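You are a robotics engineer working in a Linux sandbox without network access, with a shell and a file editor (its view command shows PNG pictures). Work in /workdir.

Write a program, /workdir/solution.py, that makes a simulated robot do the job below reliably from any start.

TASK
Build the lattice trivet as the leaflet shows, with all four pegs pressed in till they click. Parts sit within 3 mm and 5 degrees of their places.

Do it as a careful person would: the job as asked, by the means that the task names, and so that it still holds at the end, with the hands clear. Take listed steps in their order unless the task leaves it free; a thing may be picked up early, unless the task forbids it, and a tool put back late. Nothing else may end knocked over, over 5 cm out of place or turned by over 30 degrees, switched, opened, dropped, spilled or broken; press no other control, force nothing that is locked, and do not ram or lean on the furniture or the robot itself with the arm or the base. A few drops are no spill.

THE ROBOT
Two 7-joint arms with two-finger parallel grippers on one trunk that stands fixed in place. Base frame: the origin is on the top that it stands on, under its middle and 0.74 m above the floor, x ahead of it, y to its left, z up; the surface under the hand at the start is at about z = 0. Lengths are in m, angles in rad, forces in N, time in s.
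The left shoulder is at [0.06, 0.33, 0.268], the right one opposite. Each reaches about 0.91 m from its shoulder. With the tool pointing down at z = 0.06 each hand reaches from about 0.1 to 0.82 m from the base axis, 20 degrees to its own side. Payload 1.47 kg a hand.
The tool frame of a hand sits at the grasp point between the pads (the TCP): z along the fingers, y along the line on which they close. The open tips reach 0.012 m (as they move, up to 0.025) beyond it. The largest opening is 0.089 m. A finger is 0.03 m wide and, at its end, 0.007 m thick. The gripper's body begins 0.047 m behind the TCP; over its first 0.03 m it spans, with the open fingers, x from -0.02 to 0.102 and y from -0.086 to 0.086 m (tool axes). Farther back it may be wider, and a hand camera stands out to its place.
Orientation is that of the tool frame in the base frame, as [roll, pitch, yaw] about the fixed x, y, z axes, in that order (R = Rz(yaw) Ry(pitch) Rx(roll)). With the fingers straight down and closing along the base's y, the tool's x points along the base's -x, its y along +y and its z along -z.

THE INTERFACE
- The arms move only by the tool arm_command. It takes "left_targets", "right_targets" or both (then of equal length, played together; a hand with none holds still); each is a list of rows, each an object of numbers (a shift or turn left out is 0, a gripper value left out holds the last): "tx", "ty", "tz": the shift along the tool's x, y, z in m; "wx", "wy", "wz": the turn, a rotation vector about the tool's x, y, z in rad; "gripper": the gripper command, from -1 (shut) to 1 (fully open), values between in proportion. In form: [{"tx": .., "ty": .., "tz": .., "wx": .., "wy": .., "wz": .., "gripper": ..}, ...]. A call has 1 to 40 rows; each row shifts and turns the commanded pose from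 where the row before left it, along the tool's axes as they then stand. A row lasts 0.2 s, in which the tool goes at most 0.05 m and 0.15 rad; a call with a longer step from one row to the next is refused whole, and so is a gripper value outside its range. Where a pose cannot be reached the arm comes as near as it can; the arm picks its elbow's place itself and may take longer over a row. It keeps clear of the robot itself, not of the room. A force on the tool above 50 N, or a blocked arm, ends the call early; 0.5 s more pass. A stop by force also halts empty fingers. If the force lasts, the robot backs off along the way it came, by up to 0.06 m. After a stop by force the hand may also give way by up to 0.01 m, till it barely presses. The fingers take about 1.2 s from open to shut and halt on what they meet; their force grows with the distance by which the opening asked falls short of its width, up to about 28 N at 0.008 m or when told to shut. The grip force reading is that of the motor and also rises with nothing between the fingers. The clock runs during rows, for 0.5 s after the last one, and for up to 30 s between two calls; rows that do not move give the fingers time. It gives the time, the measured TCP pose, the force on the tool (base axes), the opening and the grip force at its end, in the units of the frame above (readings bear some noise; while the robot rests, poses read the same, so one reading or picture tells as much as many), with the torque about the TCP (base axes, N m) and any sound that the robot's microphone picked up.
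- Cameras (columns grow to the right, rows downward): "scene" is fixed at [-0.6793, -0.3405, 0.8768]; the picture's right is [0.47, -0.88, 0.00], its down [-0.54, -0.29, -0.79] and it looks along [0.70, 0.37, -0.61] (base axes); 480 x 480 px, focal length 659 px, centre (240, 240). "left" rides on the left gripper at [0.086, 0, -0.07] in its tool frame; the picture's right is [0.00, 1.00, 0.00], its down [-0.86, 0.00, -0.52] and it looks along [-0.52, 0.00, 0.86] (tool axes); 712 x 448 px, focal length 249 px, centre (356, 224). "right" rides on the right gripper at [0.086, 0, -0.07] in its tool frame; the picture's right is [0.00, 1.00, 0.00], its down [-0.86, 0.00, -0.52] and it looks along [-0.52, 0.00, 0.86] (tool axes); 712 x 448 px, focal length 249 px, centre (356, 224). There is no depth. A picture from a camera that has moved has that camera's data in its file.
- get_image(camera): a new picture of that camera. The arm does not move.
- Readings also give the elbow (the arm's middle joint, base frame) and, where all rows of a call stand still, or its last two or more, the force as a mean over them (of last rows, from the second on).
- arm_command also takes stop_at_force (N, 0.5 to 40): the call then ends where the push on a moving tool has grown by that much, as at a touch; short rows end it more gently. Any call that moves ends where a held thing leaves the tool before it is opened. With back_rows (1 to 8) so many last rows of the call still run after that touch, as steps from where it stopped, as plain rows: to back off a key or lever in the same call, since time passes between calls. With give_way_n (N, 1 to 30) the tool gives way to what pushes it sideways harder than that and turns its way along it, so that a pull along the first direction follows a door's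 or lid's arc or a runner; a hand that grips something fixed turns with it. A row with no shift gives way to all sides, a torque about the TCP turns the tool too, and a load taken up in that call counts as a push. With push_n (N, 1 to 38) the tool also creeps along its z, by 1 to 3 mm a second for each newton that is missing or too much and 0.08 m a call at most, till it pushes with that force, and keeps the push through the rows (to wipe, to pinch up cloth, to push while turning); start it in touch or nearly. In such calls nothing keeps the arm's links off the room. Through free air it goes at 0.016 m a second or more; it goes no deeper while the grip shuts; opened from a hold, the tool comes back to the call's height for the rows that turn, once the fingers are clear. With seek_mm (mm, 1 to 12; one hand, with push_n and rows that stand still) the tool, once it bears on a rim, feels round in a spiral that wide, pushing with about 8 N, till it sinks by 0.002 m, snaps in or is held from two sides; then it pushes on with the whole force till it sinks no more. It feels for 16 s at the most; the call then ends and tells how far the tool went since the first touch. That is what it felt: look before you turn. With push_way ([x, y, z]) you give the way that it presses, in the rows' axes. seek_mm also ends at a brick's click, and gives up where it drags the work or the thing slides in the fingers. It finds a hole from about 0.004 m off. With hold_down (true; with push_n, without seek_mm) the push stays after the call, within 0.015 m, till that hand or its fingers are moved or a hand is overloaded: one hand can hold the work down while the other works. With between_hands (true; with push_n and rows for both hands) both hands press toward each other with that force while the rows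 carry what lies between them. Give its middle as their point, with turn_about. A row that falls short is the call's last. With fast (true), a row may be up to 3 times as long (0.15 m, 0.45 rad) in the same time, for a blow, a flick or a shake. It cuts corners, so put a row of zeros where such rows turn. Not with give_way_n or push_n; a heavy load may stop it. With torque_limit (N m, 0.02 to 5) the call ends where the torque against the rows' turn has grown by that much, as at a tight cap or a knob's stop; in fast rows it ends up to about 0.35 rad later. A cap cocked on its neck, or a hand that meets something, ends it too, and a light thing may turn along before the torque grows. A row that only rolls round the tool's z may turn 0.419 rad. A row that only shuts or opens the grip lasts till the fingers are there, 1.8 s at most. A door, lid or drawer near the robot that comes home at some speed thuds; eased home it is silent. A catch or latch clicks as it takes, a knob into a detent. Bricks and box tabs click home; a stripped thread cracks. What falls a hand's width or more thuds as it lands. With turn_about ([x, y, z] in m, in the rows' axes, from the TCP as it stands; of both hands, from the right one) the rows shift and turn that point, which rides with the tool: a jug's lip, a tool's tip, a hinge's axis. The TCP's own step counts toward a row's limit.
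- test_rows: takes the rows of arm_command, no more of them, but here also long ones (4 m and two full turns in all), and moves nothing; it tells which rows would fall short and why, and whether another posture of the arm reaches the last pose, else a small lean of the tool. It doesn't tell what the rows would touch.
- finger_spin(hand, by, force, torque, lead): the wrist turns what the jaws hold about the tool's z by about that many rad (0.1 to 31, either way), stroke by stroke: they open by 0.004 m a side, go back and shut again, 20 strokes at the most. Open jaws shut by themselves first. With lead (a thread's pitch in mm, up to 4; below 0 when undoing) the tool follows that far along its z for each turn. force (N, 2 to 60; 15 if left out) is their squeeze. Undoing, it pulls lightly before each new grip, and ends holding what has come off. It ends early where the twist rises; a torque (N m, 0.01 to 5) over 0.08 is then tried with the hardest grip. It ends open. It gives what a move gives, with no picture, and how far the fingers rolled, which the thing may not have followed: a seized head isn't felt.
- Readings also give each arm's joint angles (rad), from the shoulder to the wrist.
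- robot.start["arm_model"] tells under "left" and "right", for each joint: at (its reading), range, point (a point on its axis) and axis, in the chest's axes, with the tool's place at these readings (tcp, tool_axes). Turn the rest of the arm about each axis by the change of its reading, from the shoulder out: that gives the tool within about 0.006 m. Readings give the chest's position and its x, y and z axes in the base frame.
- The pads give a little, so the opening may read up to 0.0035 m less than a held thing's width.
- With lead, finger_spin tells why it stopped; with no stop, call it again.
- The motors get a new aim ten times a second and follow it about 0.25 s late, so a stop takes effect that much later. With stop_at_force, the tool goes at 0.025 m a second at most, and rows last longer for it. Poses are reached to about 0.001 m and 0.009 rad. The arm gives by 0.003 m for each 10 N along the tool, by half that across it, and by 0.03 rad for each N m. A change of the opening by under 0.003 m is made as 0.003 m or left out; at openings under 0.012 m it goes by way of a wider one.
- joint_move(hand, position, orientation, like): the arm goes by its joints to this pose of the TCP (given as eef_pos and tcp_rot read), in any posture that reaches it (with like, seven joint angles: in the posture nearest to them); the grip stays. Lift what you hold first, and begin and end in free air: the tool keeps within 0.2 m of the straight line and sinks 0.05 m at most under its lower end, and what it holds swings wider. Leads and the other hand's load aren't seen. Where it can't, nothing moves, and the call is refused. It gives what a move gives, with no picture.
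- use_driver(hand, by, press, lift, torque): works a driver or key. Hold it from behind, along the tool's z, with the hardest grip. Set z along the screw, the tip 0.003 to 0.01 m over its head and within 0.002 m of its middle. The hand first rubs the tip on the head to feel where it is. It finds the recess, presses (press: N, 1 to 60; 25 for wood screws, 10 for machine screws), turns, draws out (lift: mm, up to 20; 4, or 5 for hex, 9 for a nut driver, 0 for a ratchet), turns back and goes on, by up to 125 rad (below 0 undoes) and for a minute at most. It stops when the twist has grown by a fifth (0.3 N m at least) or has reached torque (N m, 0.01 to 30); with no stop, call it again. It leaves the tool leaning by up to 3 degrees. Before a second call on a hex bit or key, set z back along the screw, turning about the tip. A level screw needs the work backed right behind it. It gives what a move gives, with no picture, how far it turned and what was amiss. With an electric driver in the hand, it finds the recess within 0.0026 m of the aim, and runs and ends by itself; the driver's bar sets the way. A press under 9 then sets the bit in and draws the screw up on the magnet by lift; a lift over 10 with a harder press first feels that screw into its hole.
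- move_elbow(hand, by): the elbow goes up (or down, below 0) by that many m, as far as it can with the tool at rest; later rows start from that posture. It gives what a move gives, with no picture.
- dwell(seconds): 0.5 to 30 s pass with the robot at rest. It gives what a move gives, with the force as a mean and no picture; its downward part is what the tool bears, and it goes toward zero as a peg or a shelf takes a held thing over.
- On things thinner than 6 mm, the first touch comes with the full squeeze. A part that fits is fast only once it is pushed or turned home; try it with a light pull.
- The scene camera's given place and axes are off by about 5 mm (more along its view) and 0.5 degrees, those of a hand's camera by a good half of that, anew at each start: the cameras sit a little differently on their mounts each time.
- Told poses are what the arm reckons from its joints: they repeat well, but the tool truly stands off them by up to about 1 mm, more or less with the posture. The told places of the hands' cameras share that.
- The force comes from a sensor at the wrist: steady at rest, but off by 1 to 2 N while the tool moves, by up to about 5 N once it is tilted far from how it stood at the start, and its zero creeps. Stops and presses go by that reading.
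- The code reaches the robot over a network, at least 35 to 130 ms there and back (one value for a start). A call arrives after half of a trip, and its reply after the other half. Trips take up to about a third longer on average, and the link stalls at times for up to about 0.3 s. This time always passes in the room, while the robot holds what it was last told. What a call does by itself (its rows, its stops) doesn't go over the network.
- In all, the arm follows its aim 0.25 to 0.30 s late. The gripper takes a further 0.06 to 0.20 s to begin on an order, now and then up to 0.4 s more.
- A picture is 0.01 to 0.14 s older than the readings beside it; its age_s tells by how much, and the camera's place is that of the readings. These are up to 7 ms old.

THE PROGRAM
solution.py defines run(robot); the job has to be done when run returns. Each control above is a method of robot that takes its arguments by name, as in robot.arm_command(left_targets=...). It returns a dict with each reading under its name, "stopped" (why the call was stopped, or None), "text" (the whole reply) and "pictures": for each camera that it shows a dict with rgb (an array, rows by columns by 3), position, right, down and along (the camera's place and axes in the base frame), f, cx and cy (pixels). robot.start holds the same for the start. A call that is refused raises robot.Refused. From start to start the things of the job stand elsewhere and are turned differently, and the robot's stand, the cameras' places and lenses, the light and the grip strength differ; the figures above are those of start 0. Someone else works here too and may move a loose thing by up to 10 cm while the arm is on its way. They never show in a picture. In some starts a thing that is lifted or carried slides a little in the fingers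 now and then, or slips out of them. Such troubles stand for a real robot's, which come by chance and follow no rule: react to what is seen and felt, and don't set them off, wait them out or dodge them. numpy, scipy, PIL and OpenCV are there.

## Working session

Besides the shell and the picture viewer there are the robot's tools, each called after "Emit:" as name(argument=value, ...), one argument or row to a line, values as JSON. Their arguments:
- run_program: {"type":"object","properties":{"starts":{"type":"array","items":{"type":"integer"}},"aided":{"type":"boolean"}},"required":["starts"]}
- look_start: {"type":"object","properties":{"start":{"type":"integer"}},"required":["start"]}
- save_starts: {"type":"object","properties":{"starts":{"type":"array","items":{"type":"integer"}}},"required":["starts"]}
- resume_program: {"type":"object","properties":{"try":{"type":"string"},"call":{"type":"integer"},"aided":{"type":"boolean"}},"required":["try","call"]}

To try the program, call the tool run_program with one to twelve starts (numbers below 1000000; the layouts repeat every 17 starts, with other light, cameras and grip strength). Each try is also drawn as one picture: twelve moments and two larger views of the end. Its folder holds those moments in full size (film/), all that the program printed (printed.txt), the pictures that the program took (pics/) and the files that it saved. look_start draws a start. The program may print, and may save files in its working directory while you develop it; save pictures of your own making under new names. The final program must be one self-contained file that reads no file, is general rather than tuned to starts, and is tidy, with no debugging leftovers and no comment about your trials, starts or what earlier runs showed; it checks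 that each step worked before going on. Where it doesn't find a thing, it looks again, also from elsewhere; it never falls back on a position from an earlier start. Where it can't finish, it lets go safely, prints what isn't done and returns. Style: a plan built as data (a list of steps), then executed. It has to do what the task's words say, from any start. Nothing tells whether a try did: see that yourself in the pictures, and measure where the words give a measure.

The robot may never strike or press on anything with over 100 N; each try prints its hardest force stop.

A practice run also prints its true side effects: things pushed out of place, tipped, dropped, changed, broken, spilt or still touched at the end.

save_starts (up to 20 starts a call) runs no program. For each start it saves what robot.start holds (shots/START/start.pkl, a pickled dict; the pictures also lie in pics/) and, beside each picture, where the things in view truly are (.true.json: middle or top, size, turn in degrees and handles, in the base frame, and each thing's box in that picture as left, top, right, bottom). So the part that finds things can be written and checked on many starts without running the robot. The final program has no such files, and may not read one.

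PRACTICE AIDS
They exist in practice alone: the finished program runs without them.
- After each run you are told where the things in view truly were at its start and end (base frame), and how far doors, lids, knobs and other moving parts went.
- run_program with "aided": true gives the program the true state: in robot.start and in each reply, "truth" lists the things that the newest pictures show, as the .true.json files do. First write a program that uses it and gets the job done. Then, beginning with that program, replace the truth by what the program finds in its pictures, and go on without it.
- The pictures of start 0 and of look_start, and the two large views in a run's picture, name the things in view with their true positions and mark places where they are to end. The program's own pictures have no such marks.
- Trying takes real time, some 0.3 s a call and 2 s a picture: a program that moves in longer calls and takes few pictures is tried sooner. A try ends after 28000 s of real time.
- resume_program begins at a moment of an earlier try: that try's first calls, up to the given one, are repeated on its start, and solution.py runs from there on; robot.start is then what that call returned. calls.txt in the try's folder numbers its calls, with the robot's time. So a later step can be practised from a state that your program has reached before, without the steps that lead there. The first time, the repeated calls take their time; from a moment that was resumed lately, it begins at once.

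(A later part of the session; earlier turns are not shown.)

```bash
cd /workdir; cat dev/last.py; python dev/last.py 127 130 131 123
```

```text
import sys,glob,cv2,numpy as np
ims=[]
for s in sys.argv[1:]:
    d=glob.glob(f'/workdir/runs/*_start{s}')[-1]; f=sorted(glob.glob(d+'/pics/*.png'),key=lambda p:int(p.split('/')[-1].split('_')[0]))[-2]
    im=cv2.imread(f)[::-1,::-1]; im=im[60:400,170:540]; im=np.clip(im*1.3,0,255).astype(np.uint8); im=cv2.resize(im,None,fx=.8,fy=.8,interpolation=cv2.INTER_AREA)
    cv2.putText(im,s,(5,20),0,.6,(0,255,0),2); ims.append(im)
while len(ims)%4: ims.append(ims[0]*0)
cv2.imwrite('/workdir/dev/z.png',np.vstack([np.hstack(ims[i:i+4]) for i in range(0,len(ims),4)]))
```

View /workdir/dev/z.png

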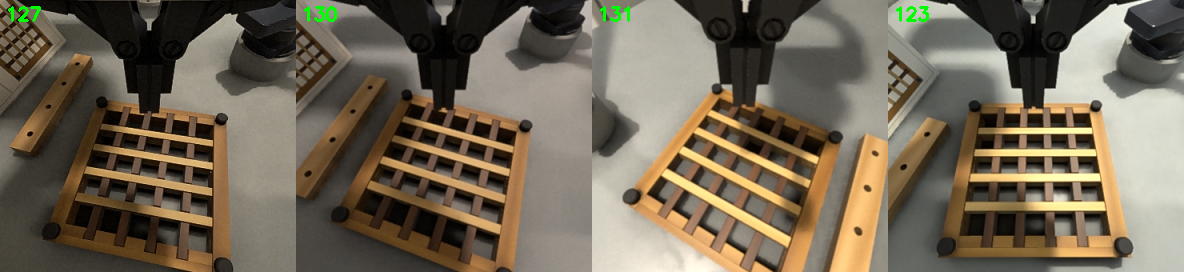

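Emit:
run_program(
  starts=[132,133,134,135,136,137,138,139],
  aided=false,
)

```text
start 132: the program ran to its end; ended at 1046 s after 881 calls; force stops 0; side effects: none; picture: runs/054_start132/film.png
truly, at the start (base frame, m): trivet frame middle [0.267, 0.162, 0.013], turned -124.0 degrees; dark slat middle [0.385, 0.265, 0.01], turned -52.0 degrees; pale slat middle [0.146, 0.08, 0.01], turned -41.0 degrees; dark slat middle [0.364, 0.349, 0.01], turned -45.0 degrees; pale slat middle [0.159, 0.003, 0.01], turned -47.0 degrees; dark slat middle [0.445, 0.354, 0.01], turned -43.0 degrees; pale slat middle [0.107, 0.002, 0.01], turned -46.0 degrees; dark slat middle [0.446, 0.406, 0.01], turned -45.0 degrees; pale slat middle [0.147, -0.1, 0.01], turned -51.0 degrees; keeper bar middle [0.516, 0.456, 0.005], turned -32.0 degrees; keeper bar middle [0.136, -0.158, 0.005], turned -48.0 degrees; black peg middle [0.464, 0.128, 0.019], turned -136.0 degrees; black peg middle [0.428, 0.093, 0.019], turned -136.0 degrees; black peg middle [0.392, 0.058, 0.019], turned -136.0 degrees; black peg middle [0.356, 0.023, 0.019], turned -136.0 degrees; lattice trivet leaflet middle [0.527, -0.054, 0.133], turned -131.0 degrees
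truly, at the end (base frame, m): trivet frame middle [0.29, 0.15, 0.013], turned -132.0 degrees; dark slat middle [0.278, 0.161, 0.016], turned -132.0 degrees; pale slat middle [0.258, 0.115, 0.016], turned -42.0 degrees; dark slat middle [0.326, 0.118, 0.016], turned 48.0 degrees; pale slat middle [0.28, 0.138, 0.016], turned -42.0 degrees; dark slat middle [0.302, 0.14, 0.016], turned 48.0 degrees; pale slat middle [0.322, 0.186, 0.016], turned -42.0 degrees; dark slat middle [0.254, 0.182, 0.016], turned -132.0 degrees; pale slat middle [0.301, 0.162, 0.016], turned -42.0 degrees; keeper bar middle [0.227, 0.208, 0.021], turned -132.0 degrees; keeper bar middle [0.355, 0.093, 0.021], turned 48.0 degrees; black peg middle [0.297, 0.029, 0.021], turned -133.0 degrees; black peg middle [0.412, 0.156, 0.021], turned -132.0 degrees; black peg middle [0.284, 0.271, 0.021], turned -133.0 degrees; black peg middle [0.169, 0.144, 0.021], turned -87.0 degrees; lattice trivet leaflet middle [0.527, -0.054, 0.133], turned -131.0 degrees
lay dark slat 1: the part has turned in the fingers
The trivet is built; 4 of its 4 pegs were heard to click.

start 133: the program ran to its end; ended at 1455 s after 1084 calls; force stops 0; side effects: none; picture: runs/054_start133/film.png
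truly, at the start (base frame, m): trivet frame middle [0.305, 0.154, 0.013], turned -150.0 degrees; dark slat middle [0.412, 0.25, 0.01], turned -41.0 degrees; pale slat middle [0.236, 0.02, 0.01], turned -45.0 degrees; dark slat middle [0.422, 0.305, 0.01], turned -52.0 degrees; pale slat middle [0.183, -0.005, 0.01], turned -47.0 degrees; dark slat middle [0.523, 0.284, 0.01], turned -51.0 degrees; pale slat middle [0.087, 0.029, 0.01], turned -47.0 degrees; dark slat middle [0.611, 0.283, 0.01], turned -34.0 degrees; pale slat middle [0.192, -0.145, 0.01], turned -39.0 degrees; keeper bar middle [0.592, 0.404, 0.005], turned -29.0 degrees; keeper bar middle [0.089, -0.179, 0.005], turned -78.0 degrees; black peg middle [0.535, 0.146, 0.019], turned -131.0 degrees; black peg middle [0.503, 0.108, 0.019], turned -131.0 degrees; black peg middle [0.47, 0.07, 0.019], turned -131.0 degrees; black peg middle [0.438, 0.032, 0.019], turned -131.0 degrees; peg block middle [0.486, 0.089, 0.009], turned -131.0 degrees
truly, at the end (base frame, m): trivet frame middle [0.319, 0.14, 0.013], turned -135.0 degrees; dark slat middle [0.286, 0.174, 0.016], turned -135.0 degrees; pale slat middle [0.354, 0.174, 0.016], turned -45.0 degrees; dark slat middle [0.308, 0.152, 0.016], turned 45.0 degrees; pale slat middle [0.331, 0.151, 0.016], turned -45.0 degrees; dark slat middle [0.331, 0.129, 0.016], turned 45.0 degrees; pale slat middle [0.286, 0.106, 0.016], turned -45.0 degrees; dark slat middle [0.354, 0.106, 0.016], turned 45.0 degrees; pale slat middle [0.308, 0.129, 0.016], turned -45.0 degrees; keeper bar middle [0.259, 0.201, 0.021], turned -135.0 degrees; keeper bar middle [0.38, 0.079, 0.021], turned -135.0 degrees; black peg middle [0.32, 0.262, 0.021], turned -135.0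 degrees; black peg middle [0.198, 0.14, 0.021], turned -91.0 degrees; black peg middle [0.441, 0.14, 0.021], turned -137.0 degrees; black peg middle [0.319, 0.018, 0.021], turned -135.0 degrees; lattice trivet leaflet middle [0.496, -0.151, 0.133], turned -139.0 degrees
lay keeper 2: the part has turned in the fingers
start peg 3: the keeper's hole is not to be seen
clear up: the part had to be pushed free
The trivet is built; 4 of its 4 pegs were heard to click.

start 134: the program ran to its end; ended at 1010 s after 825 calls; force stops 0; side effects: none; picture: runs/054_start134/film.png
truly, at the start (base frame, m): trivet frame middle [0.301, 0.094, 0.013], turned -123.0 degrees; dark slat middle [0.429, 0.17, 0.01], turned -38.0 degrees; pale slat middle [0.193, -0.017, 0.01], turned -32.0 degrees; dark slat middle [0.42, 0.239, 0.01], turned -42.0 degrees; pale slat middle [0.144, -0.05, 0.01], turned -42.0 degrees; dark slat middle [0.473, 0.268, 0.01], turned -41.0 degrees; pale slat middle [0.152, -0.126, 0.01], turned -41.0 degrees; dark slat middle [0.498, 0.293, 0.01], turned -46.0 degrees; pale slat middle [0.088, -0.122, 0.01], turned -48.0 degrees; keeper bar middle [0.548, 0.355, 0.005], turned -12.0 degrees; keeper bar middle [0.044, -0.156, 0.005], turned -48.0 degrees; black peg middle [0.407, -0.014, 0.019], turned -135.0 degrees; black peg middle [0.372, -0.049, 0.019], turned -135.0 degrees; black peg middle [0.336, -0.084, 0.019], turned -135.0 degrees; black peg middle [0.301, -0.119, 0.019], turned -135.0 degrees; lattice trivet leaflet middle [0.57, -0.048, 0.133], turned -136.0 degrees
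truly, at the end (base frame, m): trivet frame middle [0.304, 0.088, 0.013], turned -121.0 degrees; dark slat middle [0.263, 0.113, 0.016], turned -121.0 degrees; pale slat middle [0.329, 0.129, 0.016], turned -31.0 degrees; dark slat middle [0.291, 0.097, 0.016], turned -121.0 degrees; pale slat middle [0.312, 0.102, 0.016], turned -31.0 degrees; dark slat middle [0.318, 0.08, 0.016], turned 59.0 degrees; pale slat middle [0.296, 0.075, 0.016], turned -31.0 degrees; dark slat middle [0.345, 0.064, 0.016], turned -121.0 degrees; pale slat middle [0.279, 0.047, 0.016], turned 149.0 degrees; keeper bar middle [0.231, 0.133, 0.021], turned 59.0 degrees; keeper bar middle [0.378, 0.044, 0.021], turned -121.0 degrees; black peg middle [0.333, -0.03, 0.021], turned 149.0 degrees; black peg middle [0.422, 0.117, 0.021], turned 149.0 degrees; black peg middle [0.186, 0.06, 0.021], turned 149.0 degrees; black peg middle [0.275, 0.206, 0.021], turned 148.0 degrees; peg block middle [0.354, -0.066, 0.009], turned -135.0 degrees
lay keeper 1: the part is not where it was
The trivet is built; 4 of its 4 pegs were heard to click.

start 135: the program ran to its end; ended at 866 s after 755 calls; force stops 0; side effects: none; picture: runs/054_start135/film.png
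truly, at the start (base frame, m): trivet frame middle [0.291, 0.133, 0.013], turned -142.0 degrees; dark slat middle [0.451, 0.2, 0.01], turned -36.0 degrees; pale slat middle [0.209, 0.022, 0.01], turned -41.0 degrees; dark slat middle [0.498, 0.235, 0.01], turned -52.0 degrees; pale slat middle [0.188, -0.028, 0.01], turned -41.0 degrees; dark slat middle [0.533, 0.259, 0.01], turned -50.0 degrees; pale slat middle [0.139, -0.032, 0.01], turned -48.0 degrees; dark slat middle [0.563, 0.33, 0.01], turned -34.0 degrees; pale slat middle [0.14, -0.081, 0.01], turned -41.0 degrees; keeper bar middle [0.55, 0.436, 0.005], turned -40.0 degrees; keeper bar middle [0.176, -0.179, 0.005], turned -41.0 degrees; black peg middle [0.411, 0.024, 0.019], turned -127.0 degrees; black peg middle [0.38, -0.016, 0.019], turned -127.0 degrees; black peg middle [0.35, -0.056, 0.019], turned -127.0 degrees; lattice trivet leaflet middle [0.606, -0.024, 0.133], turned -136.0 degrees; peg block middle [0.365, -0.036, 0.009], turned -127.0 degrees
truly, at the end (base frame, m): trivet frame middle [0.291, 0.131, 0.013], turned -144.0 degrees; dark slat middle [0.319, 0.092, 0.016], turned -144.0 degrees; pale slat middle [0.252, 0.103, 0.016], turned -54.0 degrees; dark slat middle [0.3, 0.118, 0.016], turned -144.0 degrees; pale slat middle [0.278, 0.122, 0.016], turned -54.0 degrees; dark slat middle [0.281, 0.144, 0.016], turned 36.0 degrees; pale slat middle [0.33, 0.159, 0.016], turned -54.0 degrees; dark slat middle [0.263, 0.17, 0.016], turned 36.0 degrees; pale slat middle [0.304, 0.141, 0.016], turned -54.0 degrees; keeper bar middle [0.24, 0.201, 0.021], turned 36.0 degrees; keeper bar middle [0.341, 0.061, 0.021], turned 36.0 degrees; black peg middle [0.411, 0.112, 0.021],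 turned -98.0 degrees; black peg middle [0.31, 0.251, 0.021], turned -99.0 degrees; black peg middle [0.171, 0.15, 0.021], turned -99.0 degrees; black peg middle [0.271, 0.011, 0.021], turned -99.0 degrees; peg block middle [0.365, -0.036, 0.009], turned -127.0 degrees
The trivet is built; 4 of its 4 pegs were heard to click.

start 136: the program ran to its end; ended at 1079 s after 867 calls; force stops 0; side effects: none; picture: runs/054_start136/film.png
truly, at the start (base frame, m): trivet frame middle [0.303, 0.162, 0.013], turned -138.0 degrees; dark slat middle [0.516, 0.17, 0.01], turned -47.0 degrees; pale slat middle [0.271, -0.001, 0.01], turned -49.0 degrees; dark slat middle [0.486, 0.256, 0.01], turned -50.0 degrees; pale slat middle [0.138, 0.049, 0.01], turned -45.0 degrees; dark slat middle [0.518, 0.296, 0.01], turned -47.0 degrees; pale slat middle [0.244, -0.115, 0.01], turned -37.0 degrees; dark slat middle [0.503, 0.383, 0.01], turned -54.0 degrees; pale slat middle [0.18, -0.13, 0.01], turned -33.0 degrees; keeper bar middle [0.54, 0.444, 0.005], turned -44.0 degrees; keeper bar middle [0.081, -0.166, 0.005], turned -68.0 degrees; black peg middle [0.46, 0.095, 0.019], turned -142.0 degrees; black peg middle [0.421, 0.065, 0.019], turned -142.0 degrees; black peg middle [0.382, 0.034, 0.019], turned -142.0 degrees; black peg middle [0.342, 0.003, 0.019], turned -142.0 degrees; lattice trivet leaflet middle [0.553, -0.078, 0.133], turned -135.0 degrees
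truly, at the end (base frame, m): trivet frame middle [0.304, 0.16, 0.013], turned -138.0 degrees; dark slat middle [0.336, 0.125, 0.016], turned -138.0 degrees; pale slat middle [0.268, 0.127, 0.016], turned -48.0 degrees; dark slat middle [0.315, 0.148, 0.016], turned 42.0 degrees; pale slat middle [0.316, 0.171, 0.016], turned -48.0 degrees; dark slat middle [0.293, 0.172, 0.016], turned -138.0 degrees; pale slat middle [0.292, 0.149, 0.016], turned -48.0 degrees; dark slat middle [0.271, 0.195, 0.016], turned -138.0 degrees; pale slat middle [0.339, 0.192, 0.016], turned -48.0 degrees; keeper bar middle [0.362, 0.097, 0.021], turned 42.0 degrees; keeper bar middle [0.246, 0.223, 0.021], turned -138.0 degrees; black peg middle [0.298, 0.038, 0.021], turned -158.0 degrees; black peg middle [0.425, 0.154, 0.021], turned -137.0 degrees; black peg middle [0.309, 0.281, 0.021], turned -93.0 degrees; black peg middle [0.182, 0.165, 0.021], turned -93.0 degrees; lattice trivet leaflet middle [0.553, -0.078, 0.133], turned -135.0 degrees
lay pale slat 2: the left arm stopped in row 3 (left hand): the held thing left the tool; the commanded pose is now the measured one
The trivet is built; 4 of its 4 pegs were heard to click.

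start 137: the program ran to its end; ended at 1222 s after 938 calls; force stops 0; side effects: none; picture: runs/054_start137/film.png
truly, at the start (base frame, m): trivet frame middle [0.267, 0.173, 0.013], turned -147.0 degrees; dark slat middle [0.304, 0.328, 0.01], turned -47.0 degrees; pale slat middle [0.181, 0.056, 0.01], turned -42.0 degrees; dark slat middle [0.491, 0.228, 0.01], turned -60.0 degrees; pale slat middle [0.236, -0.053, 0.01], turned -47.0 degrees; dark slat middle [0.476, 0.334, 0.01], turned -45.0 degrees; pale slat middle [0.083, 0.083, 0.01], turned -34.0 degrees; dark slat middle [0.484, 0.395, 0.01], turned -39.0 degrees; pale slat middle [0.168, -0.095, 0.01], turned -49.0 degrees; keeper bar middle [0.528, 0.45, 0.005], turned -44.0 degrees; keeper bar middle [0.098, -0.144, 0.005], turned -68.0 degrees; black peg middle [0.461, 0.123, 0.019], turned -141.0 degrees; black peg middle [0.421, 0.092, 0.019], turned -141.0 degrees; black peg middle [0.382, 0.06, 0.019], turned -141.0 degrees; black peg middle [0.343, 0.029, 0.019], turned -141.0 degrees; lattice trivet leaflet middle [0.551, -0.005, 0.133], turned -132.0 degrees
truly, at the end (base frame, m): trivet frame middle [0.278, 0.149, 0.013], turned -138.0 degrees; dark slat middle [0.31, 0.113, 0.016], turned -138.0 degrees; pale slat middle [0.242, 0.116, 0.016], turned -48.0 degrees; dark slat middle [0.288, 0.137, 0.016], turned -138.0 degrees; pale slat middle [0.266, 0.138, 0.016], turned -48.0 degrees; dark slat middle [0.267, 0.161, 0.016], turned 42.0 degrees; pale slat middle [0.313, 0.181, 0.016], turned -48.0 degrees; dark slat middle [0.245, 0.184, 0.016], turned -138.0 degrees; pale slat middle [0.289, 0.16, 0.016], turned -48.0 degrees; keeper bar middle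 [0.22, 0.213, 0.021], turned 42.0 degrees; keeper bar middle [0.336, 0.085, 0.021], turned -138.0 degrees; black peg middle [0.272, 0.027, 0.021], turned -138.0 degrees; black peg middle [0.283, 0.27, 0.021], turned -93.0 degrees; black peg middle [0.156, 0.155, 0.021], turned -93.0 degrees; lattice trivet leaflet middle [0.551, -0.005, 0.133], turned -132.0 degrees
lay pale slat 4: the part has turned in the fingers
lay pale slat 4: the right arm stopped in row 1 (right hand): the held thing left the tool; the commanded pose is now the measured one
lay keeper 2: the right arm stopped in row 3 (right hand): the held thing left the tool; the commanded pose is now the measured one
The trivet is built; 4 of its 4 pegs were heard to click.

start 138: the program ran to its end; ended at 1001 s after 868 calls; force stops 0; side effects: none; picture: runs/054_start138/film.png
truly, at the start (base frame, m): trivet frame middle [0.262, 0.12, 0.013], turned -121.0 degrees; dark slat middle [0.442, 0.159, 0.01], turned -56.0 degrees; pale slat middle [0.171, -0.013, 0.01], turned -40.0 degrees; dark slat middle [0.364, 0.31, 0.01], turned -46.0 degrees; pale slat middle [0.14, -0.052, 0.01], turned -49.0 degrees; dark slat middle [0.497, 0.235, 0.01], turned -46.0 degrees; pale slat middle [0.12, -0.096, 0.01], turned -42.0 degrees; dark slat middle [0.415, 0.377, 0.01], turned -50.0 degrees; pale slat middle [0.087, -0.134, 0.01], turned -56.0 degrees; keeper bar middle [0.613, 0.285, 0.005], turned -68.0 degrees; keeper bar middle [-0.01, -0.129, 0.005], turned -57.0 degrees; black peg middle [0.39, -0.033, 0.019], turned -140.0 degrees; black peg middle [0.351, -0.065, 0.019], turned -140.0 degrees; black peg middle [0.313, -0.096, 0.019], turned -140.0 degrees; black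 peg middle [0.274, -0.128, 0.019], turned -140.0 degrees; lattice trivet leaflet middle [0.529, -0.131, 0.133], turned -133.0 degrees
truly, at the end (base frame, m): trivet frame middle [0.274, 0.094, 0.013], turned -128.0 degrees; dark slat middle [0.312, 0.065, 0.016], turned -128.0 degrees; pale slat middle [0.244, 0.056, 0.016], turned -38.0 degrees; dark slat middle [0.286, 0.084, 0.016], turned -128.0 degrees; pale slat middle [0.264, 0.082, 0.016], turned -38.0 degrees; dark slat middle [0.261, 0.104, 0.016], turned -128.0 degrees; pale slat middle [0.284, 0.107, 0.016], turned -38.0 degrees; dark slat middle [0.236, 0.124, 0.016], turned 52.0 degrees; pale slat middle [0.304, 0.132, 0.016], turned -38.0 degrees; keeper bar middle [0.342, 0.042, 0.021], turned -128.0 degrees; keeper bar middle [0.206, 0.147, 0.021], turned 52.0 degrees; black peg middle [0.289, -0.027, 0.021], turned -127.0 degrees; black peg middle [0.259, 0.215, 0.021], turned -128.0 degrees; black peg middle [0.395, 0.109, 0.021], turned -128.0 degrees; black peg middle [0.153, 0.079, 0.021], turned -173.0 degrees; lattice trivet leaflet middle [0.529, -0.131, 0.133], turned -133.0 degrees
The trivet is built; 4 of its 4 pegs were heard to click.

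start 139: the program ran to its end; ended at 920 s after 771 calls; force stops 0; side effects: none; picture: runs/054_start139/film.png
truly, at the start (base frame, m): trivet frame middle [0.257, 0.103, 0.013], turned -146.0 degrees; dark slat middle [0.406, 0.184, 0.01], turned -31.0 degrees; pale slat middle [0.196, -0.041, 0.01], turned -46.0 degrees; dark slat middle [0.418, 0.261, 0.01], turned -41.0 degrees; pale slat middle [0.159, -0.078, 0.01], turned -45.0 degrees; dark slat middle [0.475, 0.265, 0.01], turned -48.0 degrees; pale slat middle [0.146, -0.12, 0.01], turned -47.0 degrees; dark slat middle [0.521, 0.282, 0.01], turned -42.0 degrees; pale slat middle [0.094, -0.115, 0.01], turned -45.0 degrees; keeper bar middle [0.544, 0.358, 0.005], turned -26.0 degrees; keeper bar middle [0.042, -0.154, 0.005], turned -65.0 degrees; black peg middle [0.473, 0.028, 0.019], turned -144.0 degrees; black peg middle [0.433, -0.001, 0.019], turned -144.0 degrees; black peg middle [0.392, -0.031, 0.019], turned -144.0 degrees; black peg middle [0.352, -0.061, 0.019], turned -144.0 degrees; lattice trivet leaflet middle [0.56, -0.083, 0.133], turned -136.0 degrees
truly, at the end (base frame, m): trivet frame middle [0.255, 0.096, 0.013], turned -147.0 degrees; dark slat middle [0.281, 0.056, 0.016], turned 33.0 degrees; pale slat middle [0.214, 0.07, 0.016], turned -57.0 degrees; dark slat middle [0.263, 0.083, 0.016], turned -147.0 degrees; pale slat middle [0.241, 0.088, 0.016], turned -57.0 degrees; dark slat middle [0.246, 0.11, 0.016], turned -147.0 degrees; pale slat middle [0.268, 0.105, 0.016], turned -57.0 degrees; dark slat middle [0.229, 0.137, 0.016], turned -147.0 degrees; pale slat middle [0.295, 0.122, 0.016], turned -57.0 degrees; keeper bar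 middle [0.301, 0.024, 0.021], turned 33.0 degrees; keeper bar middle [0.209, 0.169, 0.021], turned -147.0 degrees; black peg middle [0.281, 0.215, 0.021], turned 167.0 degrees; black peg middle [0.136, 0.122, 0.021], turned -147.0 degrees; black peg middle [0.229, -0.023, 0.021], turned -103.0 degrees; black peg middle [0.374, 0.07, 0.021], turned -147.0 degrees; lattice trivet leaflet middle [0.56, -0.083, 0.133], turned -136.0 degrees
The trivet is built; 4 of its 4 pegs were heard to click.
```

```bash
cd /workdir; ls runs/054_start137 runs/054_start137/film | head -40; grep -l "truly" -r runs/054_start137 | head; python - <<'EOF'
import glob,cv2,numpy as np
ims=[]
for s in (127,130,133,137):
    d=glob.glob(f'/workdir/runs/*_start{s}')[-1]; f=sorted(glob.glob(d+'/pics/*.png'),key=lambda p:int(p.split('/')[-1].split('_')[0]))[-1]
    im=cv2.imread(f)[::-1,::-1][60:448,130:580]; im=np.clip(im*1.3,0,255).astype(np.uint8)
    cv2.putText(im,str(s),(5,20),0,.6,(0,255,0),2); ims.append(im)
cv2.imwrite('dev/z.png',np.vstack([np.hstack(ims[:2]),np.hstack(ims[2:])]))
EOF
```

```text
runs/054_start137:
calls.txt
film
film.png
pics
printed.txt
solution.py

runs/054_start137/film:
00_0s.png
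01_36s.png
02_74s.png
03_142s.png
04_200s.png
05_278s.png
06_390s.png
07_538s.png
08_725s.png
09_913s.png
10_1069s.png
11_1222s.png
```

View /workdir/dev/z.png

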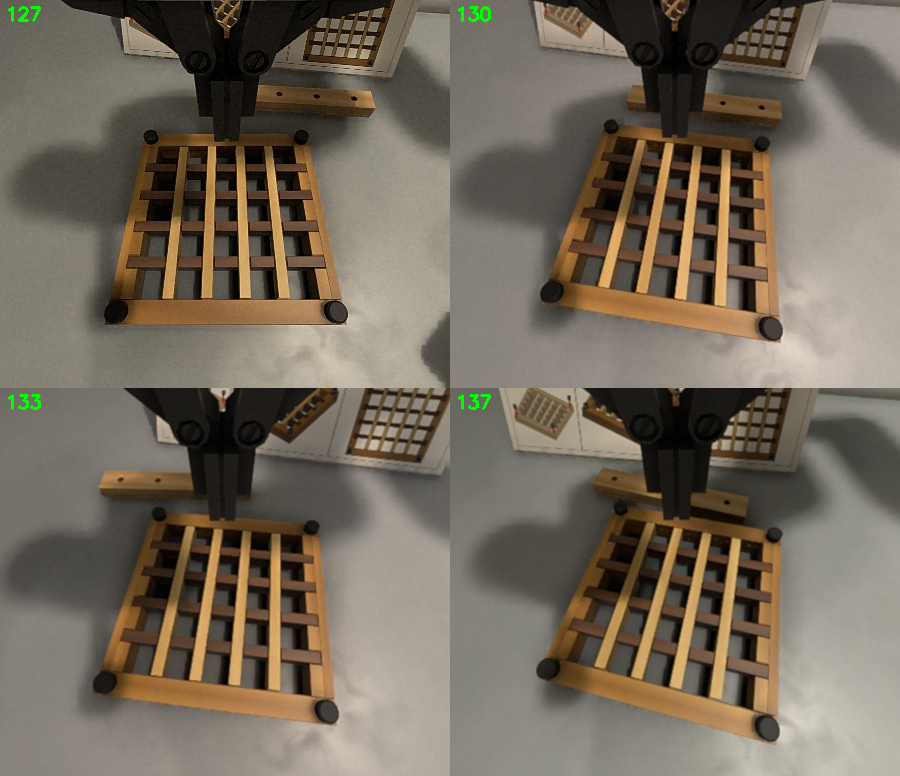

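View /workdir/runs/054_start133/film.png

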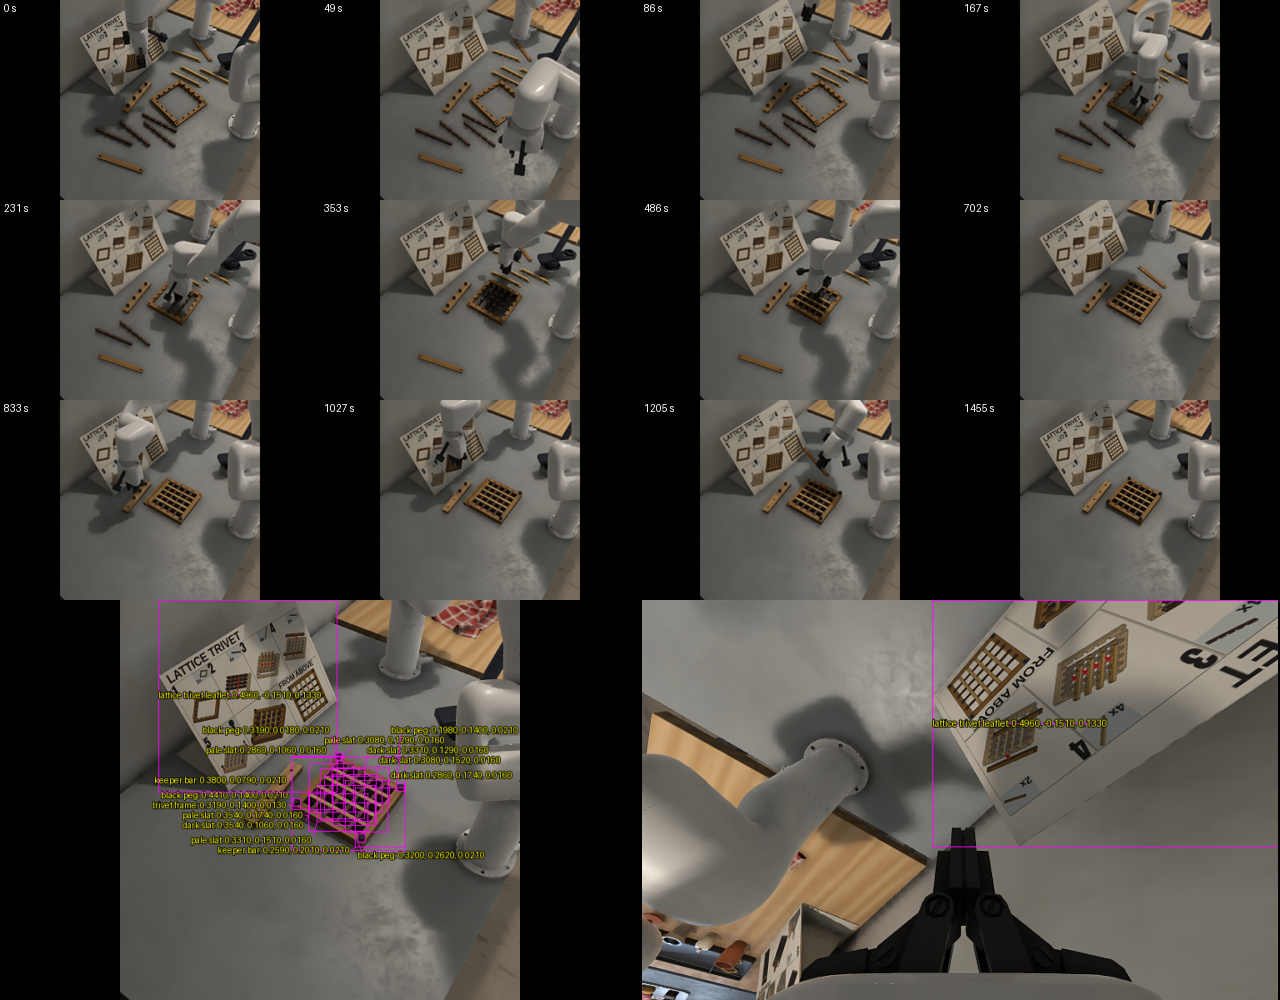

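```bash
cd /workdir; cat > dev/x20.py <<'EOF'
import numpy as np
# start: frame | dark x4 | pale x4 | keepers | pegs   (x y yaw, mm and degrees, as reported at the end)
D={123:"275 92 -117|232 114 -117,260 100 -117,289 86 63,318 71 -117|296 135 -27,282 107 -27,267 78 -27,253 50 -27|198 132 63,352 54 63|390 130,312 -23,237 208,159 55",
124:"316 160 -126|355 132 -126,329 151 54,303 170 -126,277 189 -126|288 122 -36,307 148 -36,325 174 -36,344 199 -36|385 110 54,247 211 -126|297 280,335 40,196 141,436 180",
125:"261 115 -143|232 154 -143,251 128 -143,270 103 37,290 77 -143|299 144 -53,222 87 -53,274 125 -53,248 106 -53|210 184 -143,313 47 37|278 236,381 98,140 132,244 -5",
126:"324 134 -141|294 171 -141,314 146 -141,334 121 39,354 96 39|336 144 -51,361 164 -51,311 124 -51,287 104 -51|270 201 -141,378 68 -141|311 13,203 147,445 121,337 255",
127:"282 102 -127|320 73 -127,294 92 -127,269 112 -127,243 131 -127|253 64 -37,272 89 -37,291 115 -37,310 141 -37|350 50 -127,213 155 -127|402 118,298 -18,265 223",
128:"267 106 -128|305 77 -128,280 96 -128,255 116 -128,230 136 52|238 68 -38,258 93 -38,277 119 -38,297 144 -38|335 53 -128,200 159 52|147 91,282 -15,253 227,388 120",
129:"304 100 -123|344 73 -123,317 91 -123,291 109 -123,264 126 -123|277 60 -33,295 86 -33,313 113 -33,330 140 -33|376 52 -123,232 147 57|328 -19,423 124,185 75,279 219",
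130:"304 151 -135|338 116 -135,315 139 -135,292 162 45,270 185 -135|270 117 -45,292 139 -45,315 162 -45,338 185 -45|244 211 -135,365 90 45|303 29,182 151,304 272",
131:"229 82 -83|277 87 97,214 80 97,182 76 97,245 83 -83|224 129 7,227 97 -173,231 66 -173,235 34 7|144 71 97,315 92 -83|325 6,134 157,305 177,154 -14",
132:"290 150 -132|278 161 -132,326 118 48,302 140 48,254 182 -132|258 115 -42,280 138 -42,322 186 -42,301 162 -42|227 208 -132,355 93 48|297 29,412 156,284 271,169 144",
133:"319 140 -135|286 174 -135,308 152 45,331 129 45,354 106 45|354 174 -45,331 151 -45,286 106 -45,308 129 -45|259 201 -135,380 79 -135|320 262,198 140,441 140,319 18",
134:"304 88 -121|263 113 -121,291 97 -121,318 80 59,345 64 -121|329 129 -31,312 102 -31,296 75 -31,279 47 149|231 133 59,378 44 -121|333 -30,422 117,186 60,275 206",
135:"291 131 -144|319 92 -144,300 118 -144,281 144 36,263 170 36|252 103 -54,278 122 -54,330 159 -54,304 141 -54|240 201 36,341 61 36|411 112,310 251,171 150,271 11",
136:"304 160 -138|336 125 -138,315 148 42,293 172 -138,271 195 -138|268 127 -48,316 171 -48,292 149 -48,339 192 -48|362 97 42,246 223 -138|298 38,425 154,309 281,182 165",
137:"278 149 -138|310 113 -138,288 137 -138,267 161 42,245 184 -138|242 116 -48,266 138 -48,313 181 -48,289 160 -48|220 213 42,336 85 -138|272 27,283 270,156 155",
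138:"274 94 -128|312 65 -128,286 84 -128,261 104 -128,236 124 52|244 56 -38,264 82 -38,284 107 -38,304 132 -38|342 42 -128,206 147 52|289 -27,259 215,395 109,153 79",
139:"255 96 -147|281 56 33,263 83 -147,246 110 -147,229 137 -147|214 70 -57,241 88 -57,268 105 -57,295 122 -57|301 24 33,209 169 -147|281 215,136 122,229 -23,374 70"}
L=(-48,-16,16,48); G=[[(0,y) for y in L],[(x,0) for x in L],[(0,-86),(0,86)],[(x,y) for x in(-86,86) for y in(-86,86)]]
for s,t in D.items():
    f,*gs=[np.array([p.split() for p in g.split(',')],float) for g in t.split('|')]; f=f[0]; a=np.radians(f[2])
    R=np.array([[np.cos(a),-np.sin(a)],[np.sin(a),np.cos(a)]]); e=[];w=[]
    for g,goal,k in zip(gs,G,(0,90,0,None)):
        d=np.linalg.norm(((g[:,:2]-f[:2])@R)[:,None]-np.array(goal),axis=2); assert len(set(d.argmin(1)))==len(g)
        e+=list(d.min(1)); w+=[] if k is None else list(abs((g[:,2]-f[2]-k+90)%180-90))
    print(s,'worst mm %.1f'%max(e),'deg',max(w),'parts',len(e))
EOF
python dev/x20.py; grep -c get_image runs/054_start133/calls.txt; grep -n get_image runs/054_start133/calls.txt | awk 'NR>=74 && NR<=100' | cut -c1-70 | tr '\n' ';' | cut -c1-1500
```

```text
123 worst mm 1.3 deg 0.0 parts 14
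124 worst mm 1.1 deg 0.0 parts 14
125 worst mm 1.1 deg 0.0 parts 14
126 worst mm 0.8 deg 0.0 parts 14
127 worst mm 1.3 deg 0.0 parts 13
128 worst mm 0.9 deg 0.0 parts 14
129 worst mm 1.3 deg 0.0 parts 14
130 worst mm 1.1 deg 0.0 parts 13
131 worst mm 1.4 deg 0.0 parts 14
132 worst mm 1.2 deg 0.0 parts 14
133 worst mm 1.1 deg 0.0 parts 14
134 worst mm 1.4 deg 0.0 parts 14
135 worst mm 1.0 deg 0.0 parts 14
136 worst mm 1.5 deg 0.0 parts 14
137 worst mm 1.4 deg 0.0 parts 13
138 worst mm 1.0 deg 0.0 parts 14
139 worst mm 1.2 deg 0.0 parts 14
152
571:571 698.6 s get_image;574:574 702.6 s get_image;577:577 717.8 s get_image;580:580 721.5 s get_image;583:583 725.3 s get_image;591:591 754.1 s get_image;599:599 762.1 s get_image;605:605 767.1 s get_image;608:608 770.7 s get_image;621:621 787.8 s get_image;629:629 796.0 s get_image;637:637 805.7 s get_image;642:642 809.5 s get_image;645:645 813.5 s get_image;661:661 832.2 s get_image;669:669 840.8 s get_image;675:675 844.8 s get_image;678:678 848.3 s get_image;695:695 866.5 s get_image;703:703 875.5 s get_image;708:708 878.1 s get_image;711:711 881.6 s get_image;715:715 886.2 s get_image;720:720 890.9 s get_image;731:731 906.8 s get_image;734:734 910.1 s get_image;737:737 914.2 s get_image;
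```

```bash
cd /workdir; python - <<'EOF'
import glob,cv2,numpy as np
fs=sorted(glob.glob('/workdir/runs/054_start133/pics/*.png'),key=lambda p:int(p.split('/')[-1].split('_')[0]))
print(len(fs),[f.split('/')[-1] for f in fs[:5]])
off=len(fs)-152
ims=[]
for i in (85,86,90,94,95,99):
    im=cv2.imread(fs[off+i])[::-1,::-1]; im=cv2.resize(np.clip(im*1.3,0,255).astype(np.uint8),None,fx=.55,fy=.55,interpolation=cv2.INTER_AREA)
    cv2.putText(im,fs[off+i].split('/')[-1],(5,20),0,.5,(0,255,0),1); ims.append(im)
cv2.imwrite('dev/z.png',np.vstack([np.hstack(ims[:3]),np.hstack(ims[3:])]))
EOF
md5sum solution.py runs/054_start139/solution.py runs/053_start123/solution.py
```

```text
155 ['000_scene.png', '000_left.png', '000_right.png', '009_left.png', '012_left.png']
cdad3b9a1056b68b6f7288a102aa9310  solution.py
cdad3b9a1056b68b6f7288a102aa9310  runs/054_start139/solution.py
cdad3b9a1056b68b6f7288a102aa9310  runs/053_start123/solution.py
```

View /workdir/dev/z.png

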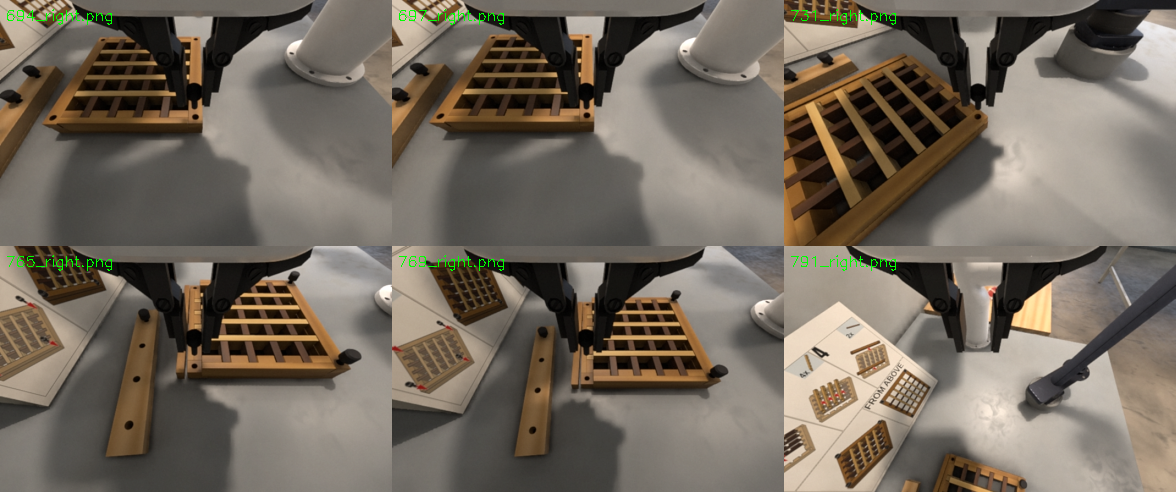

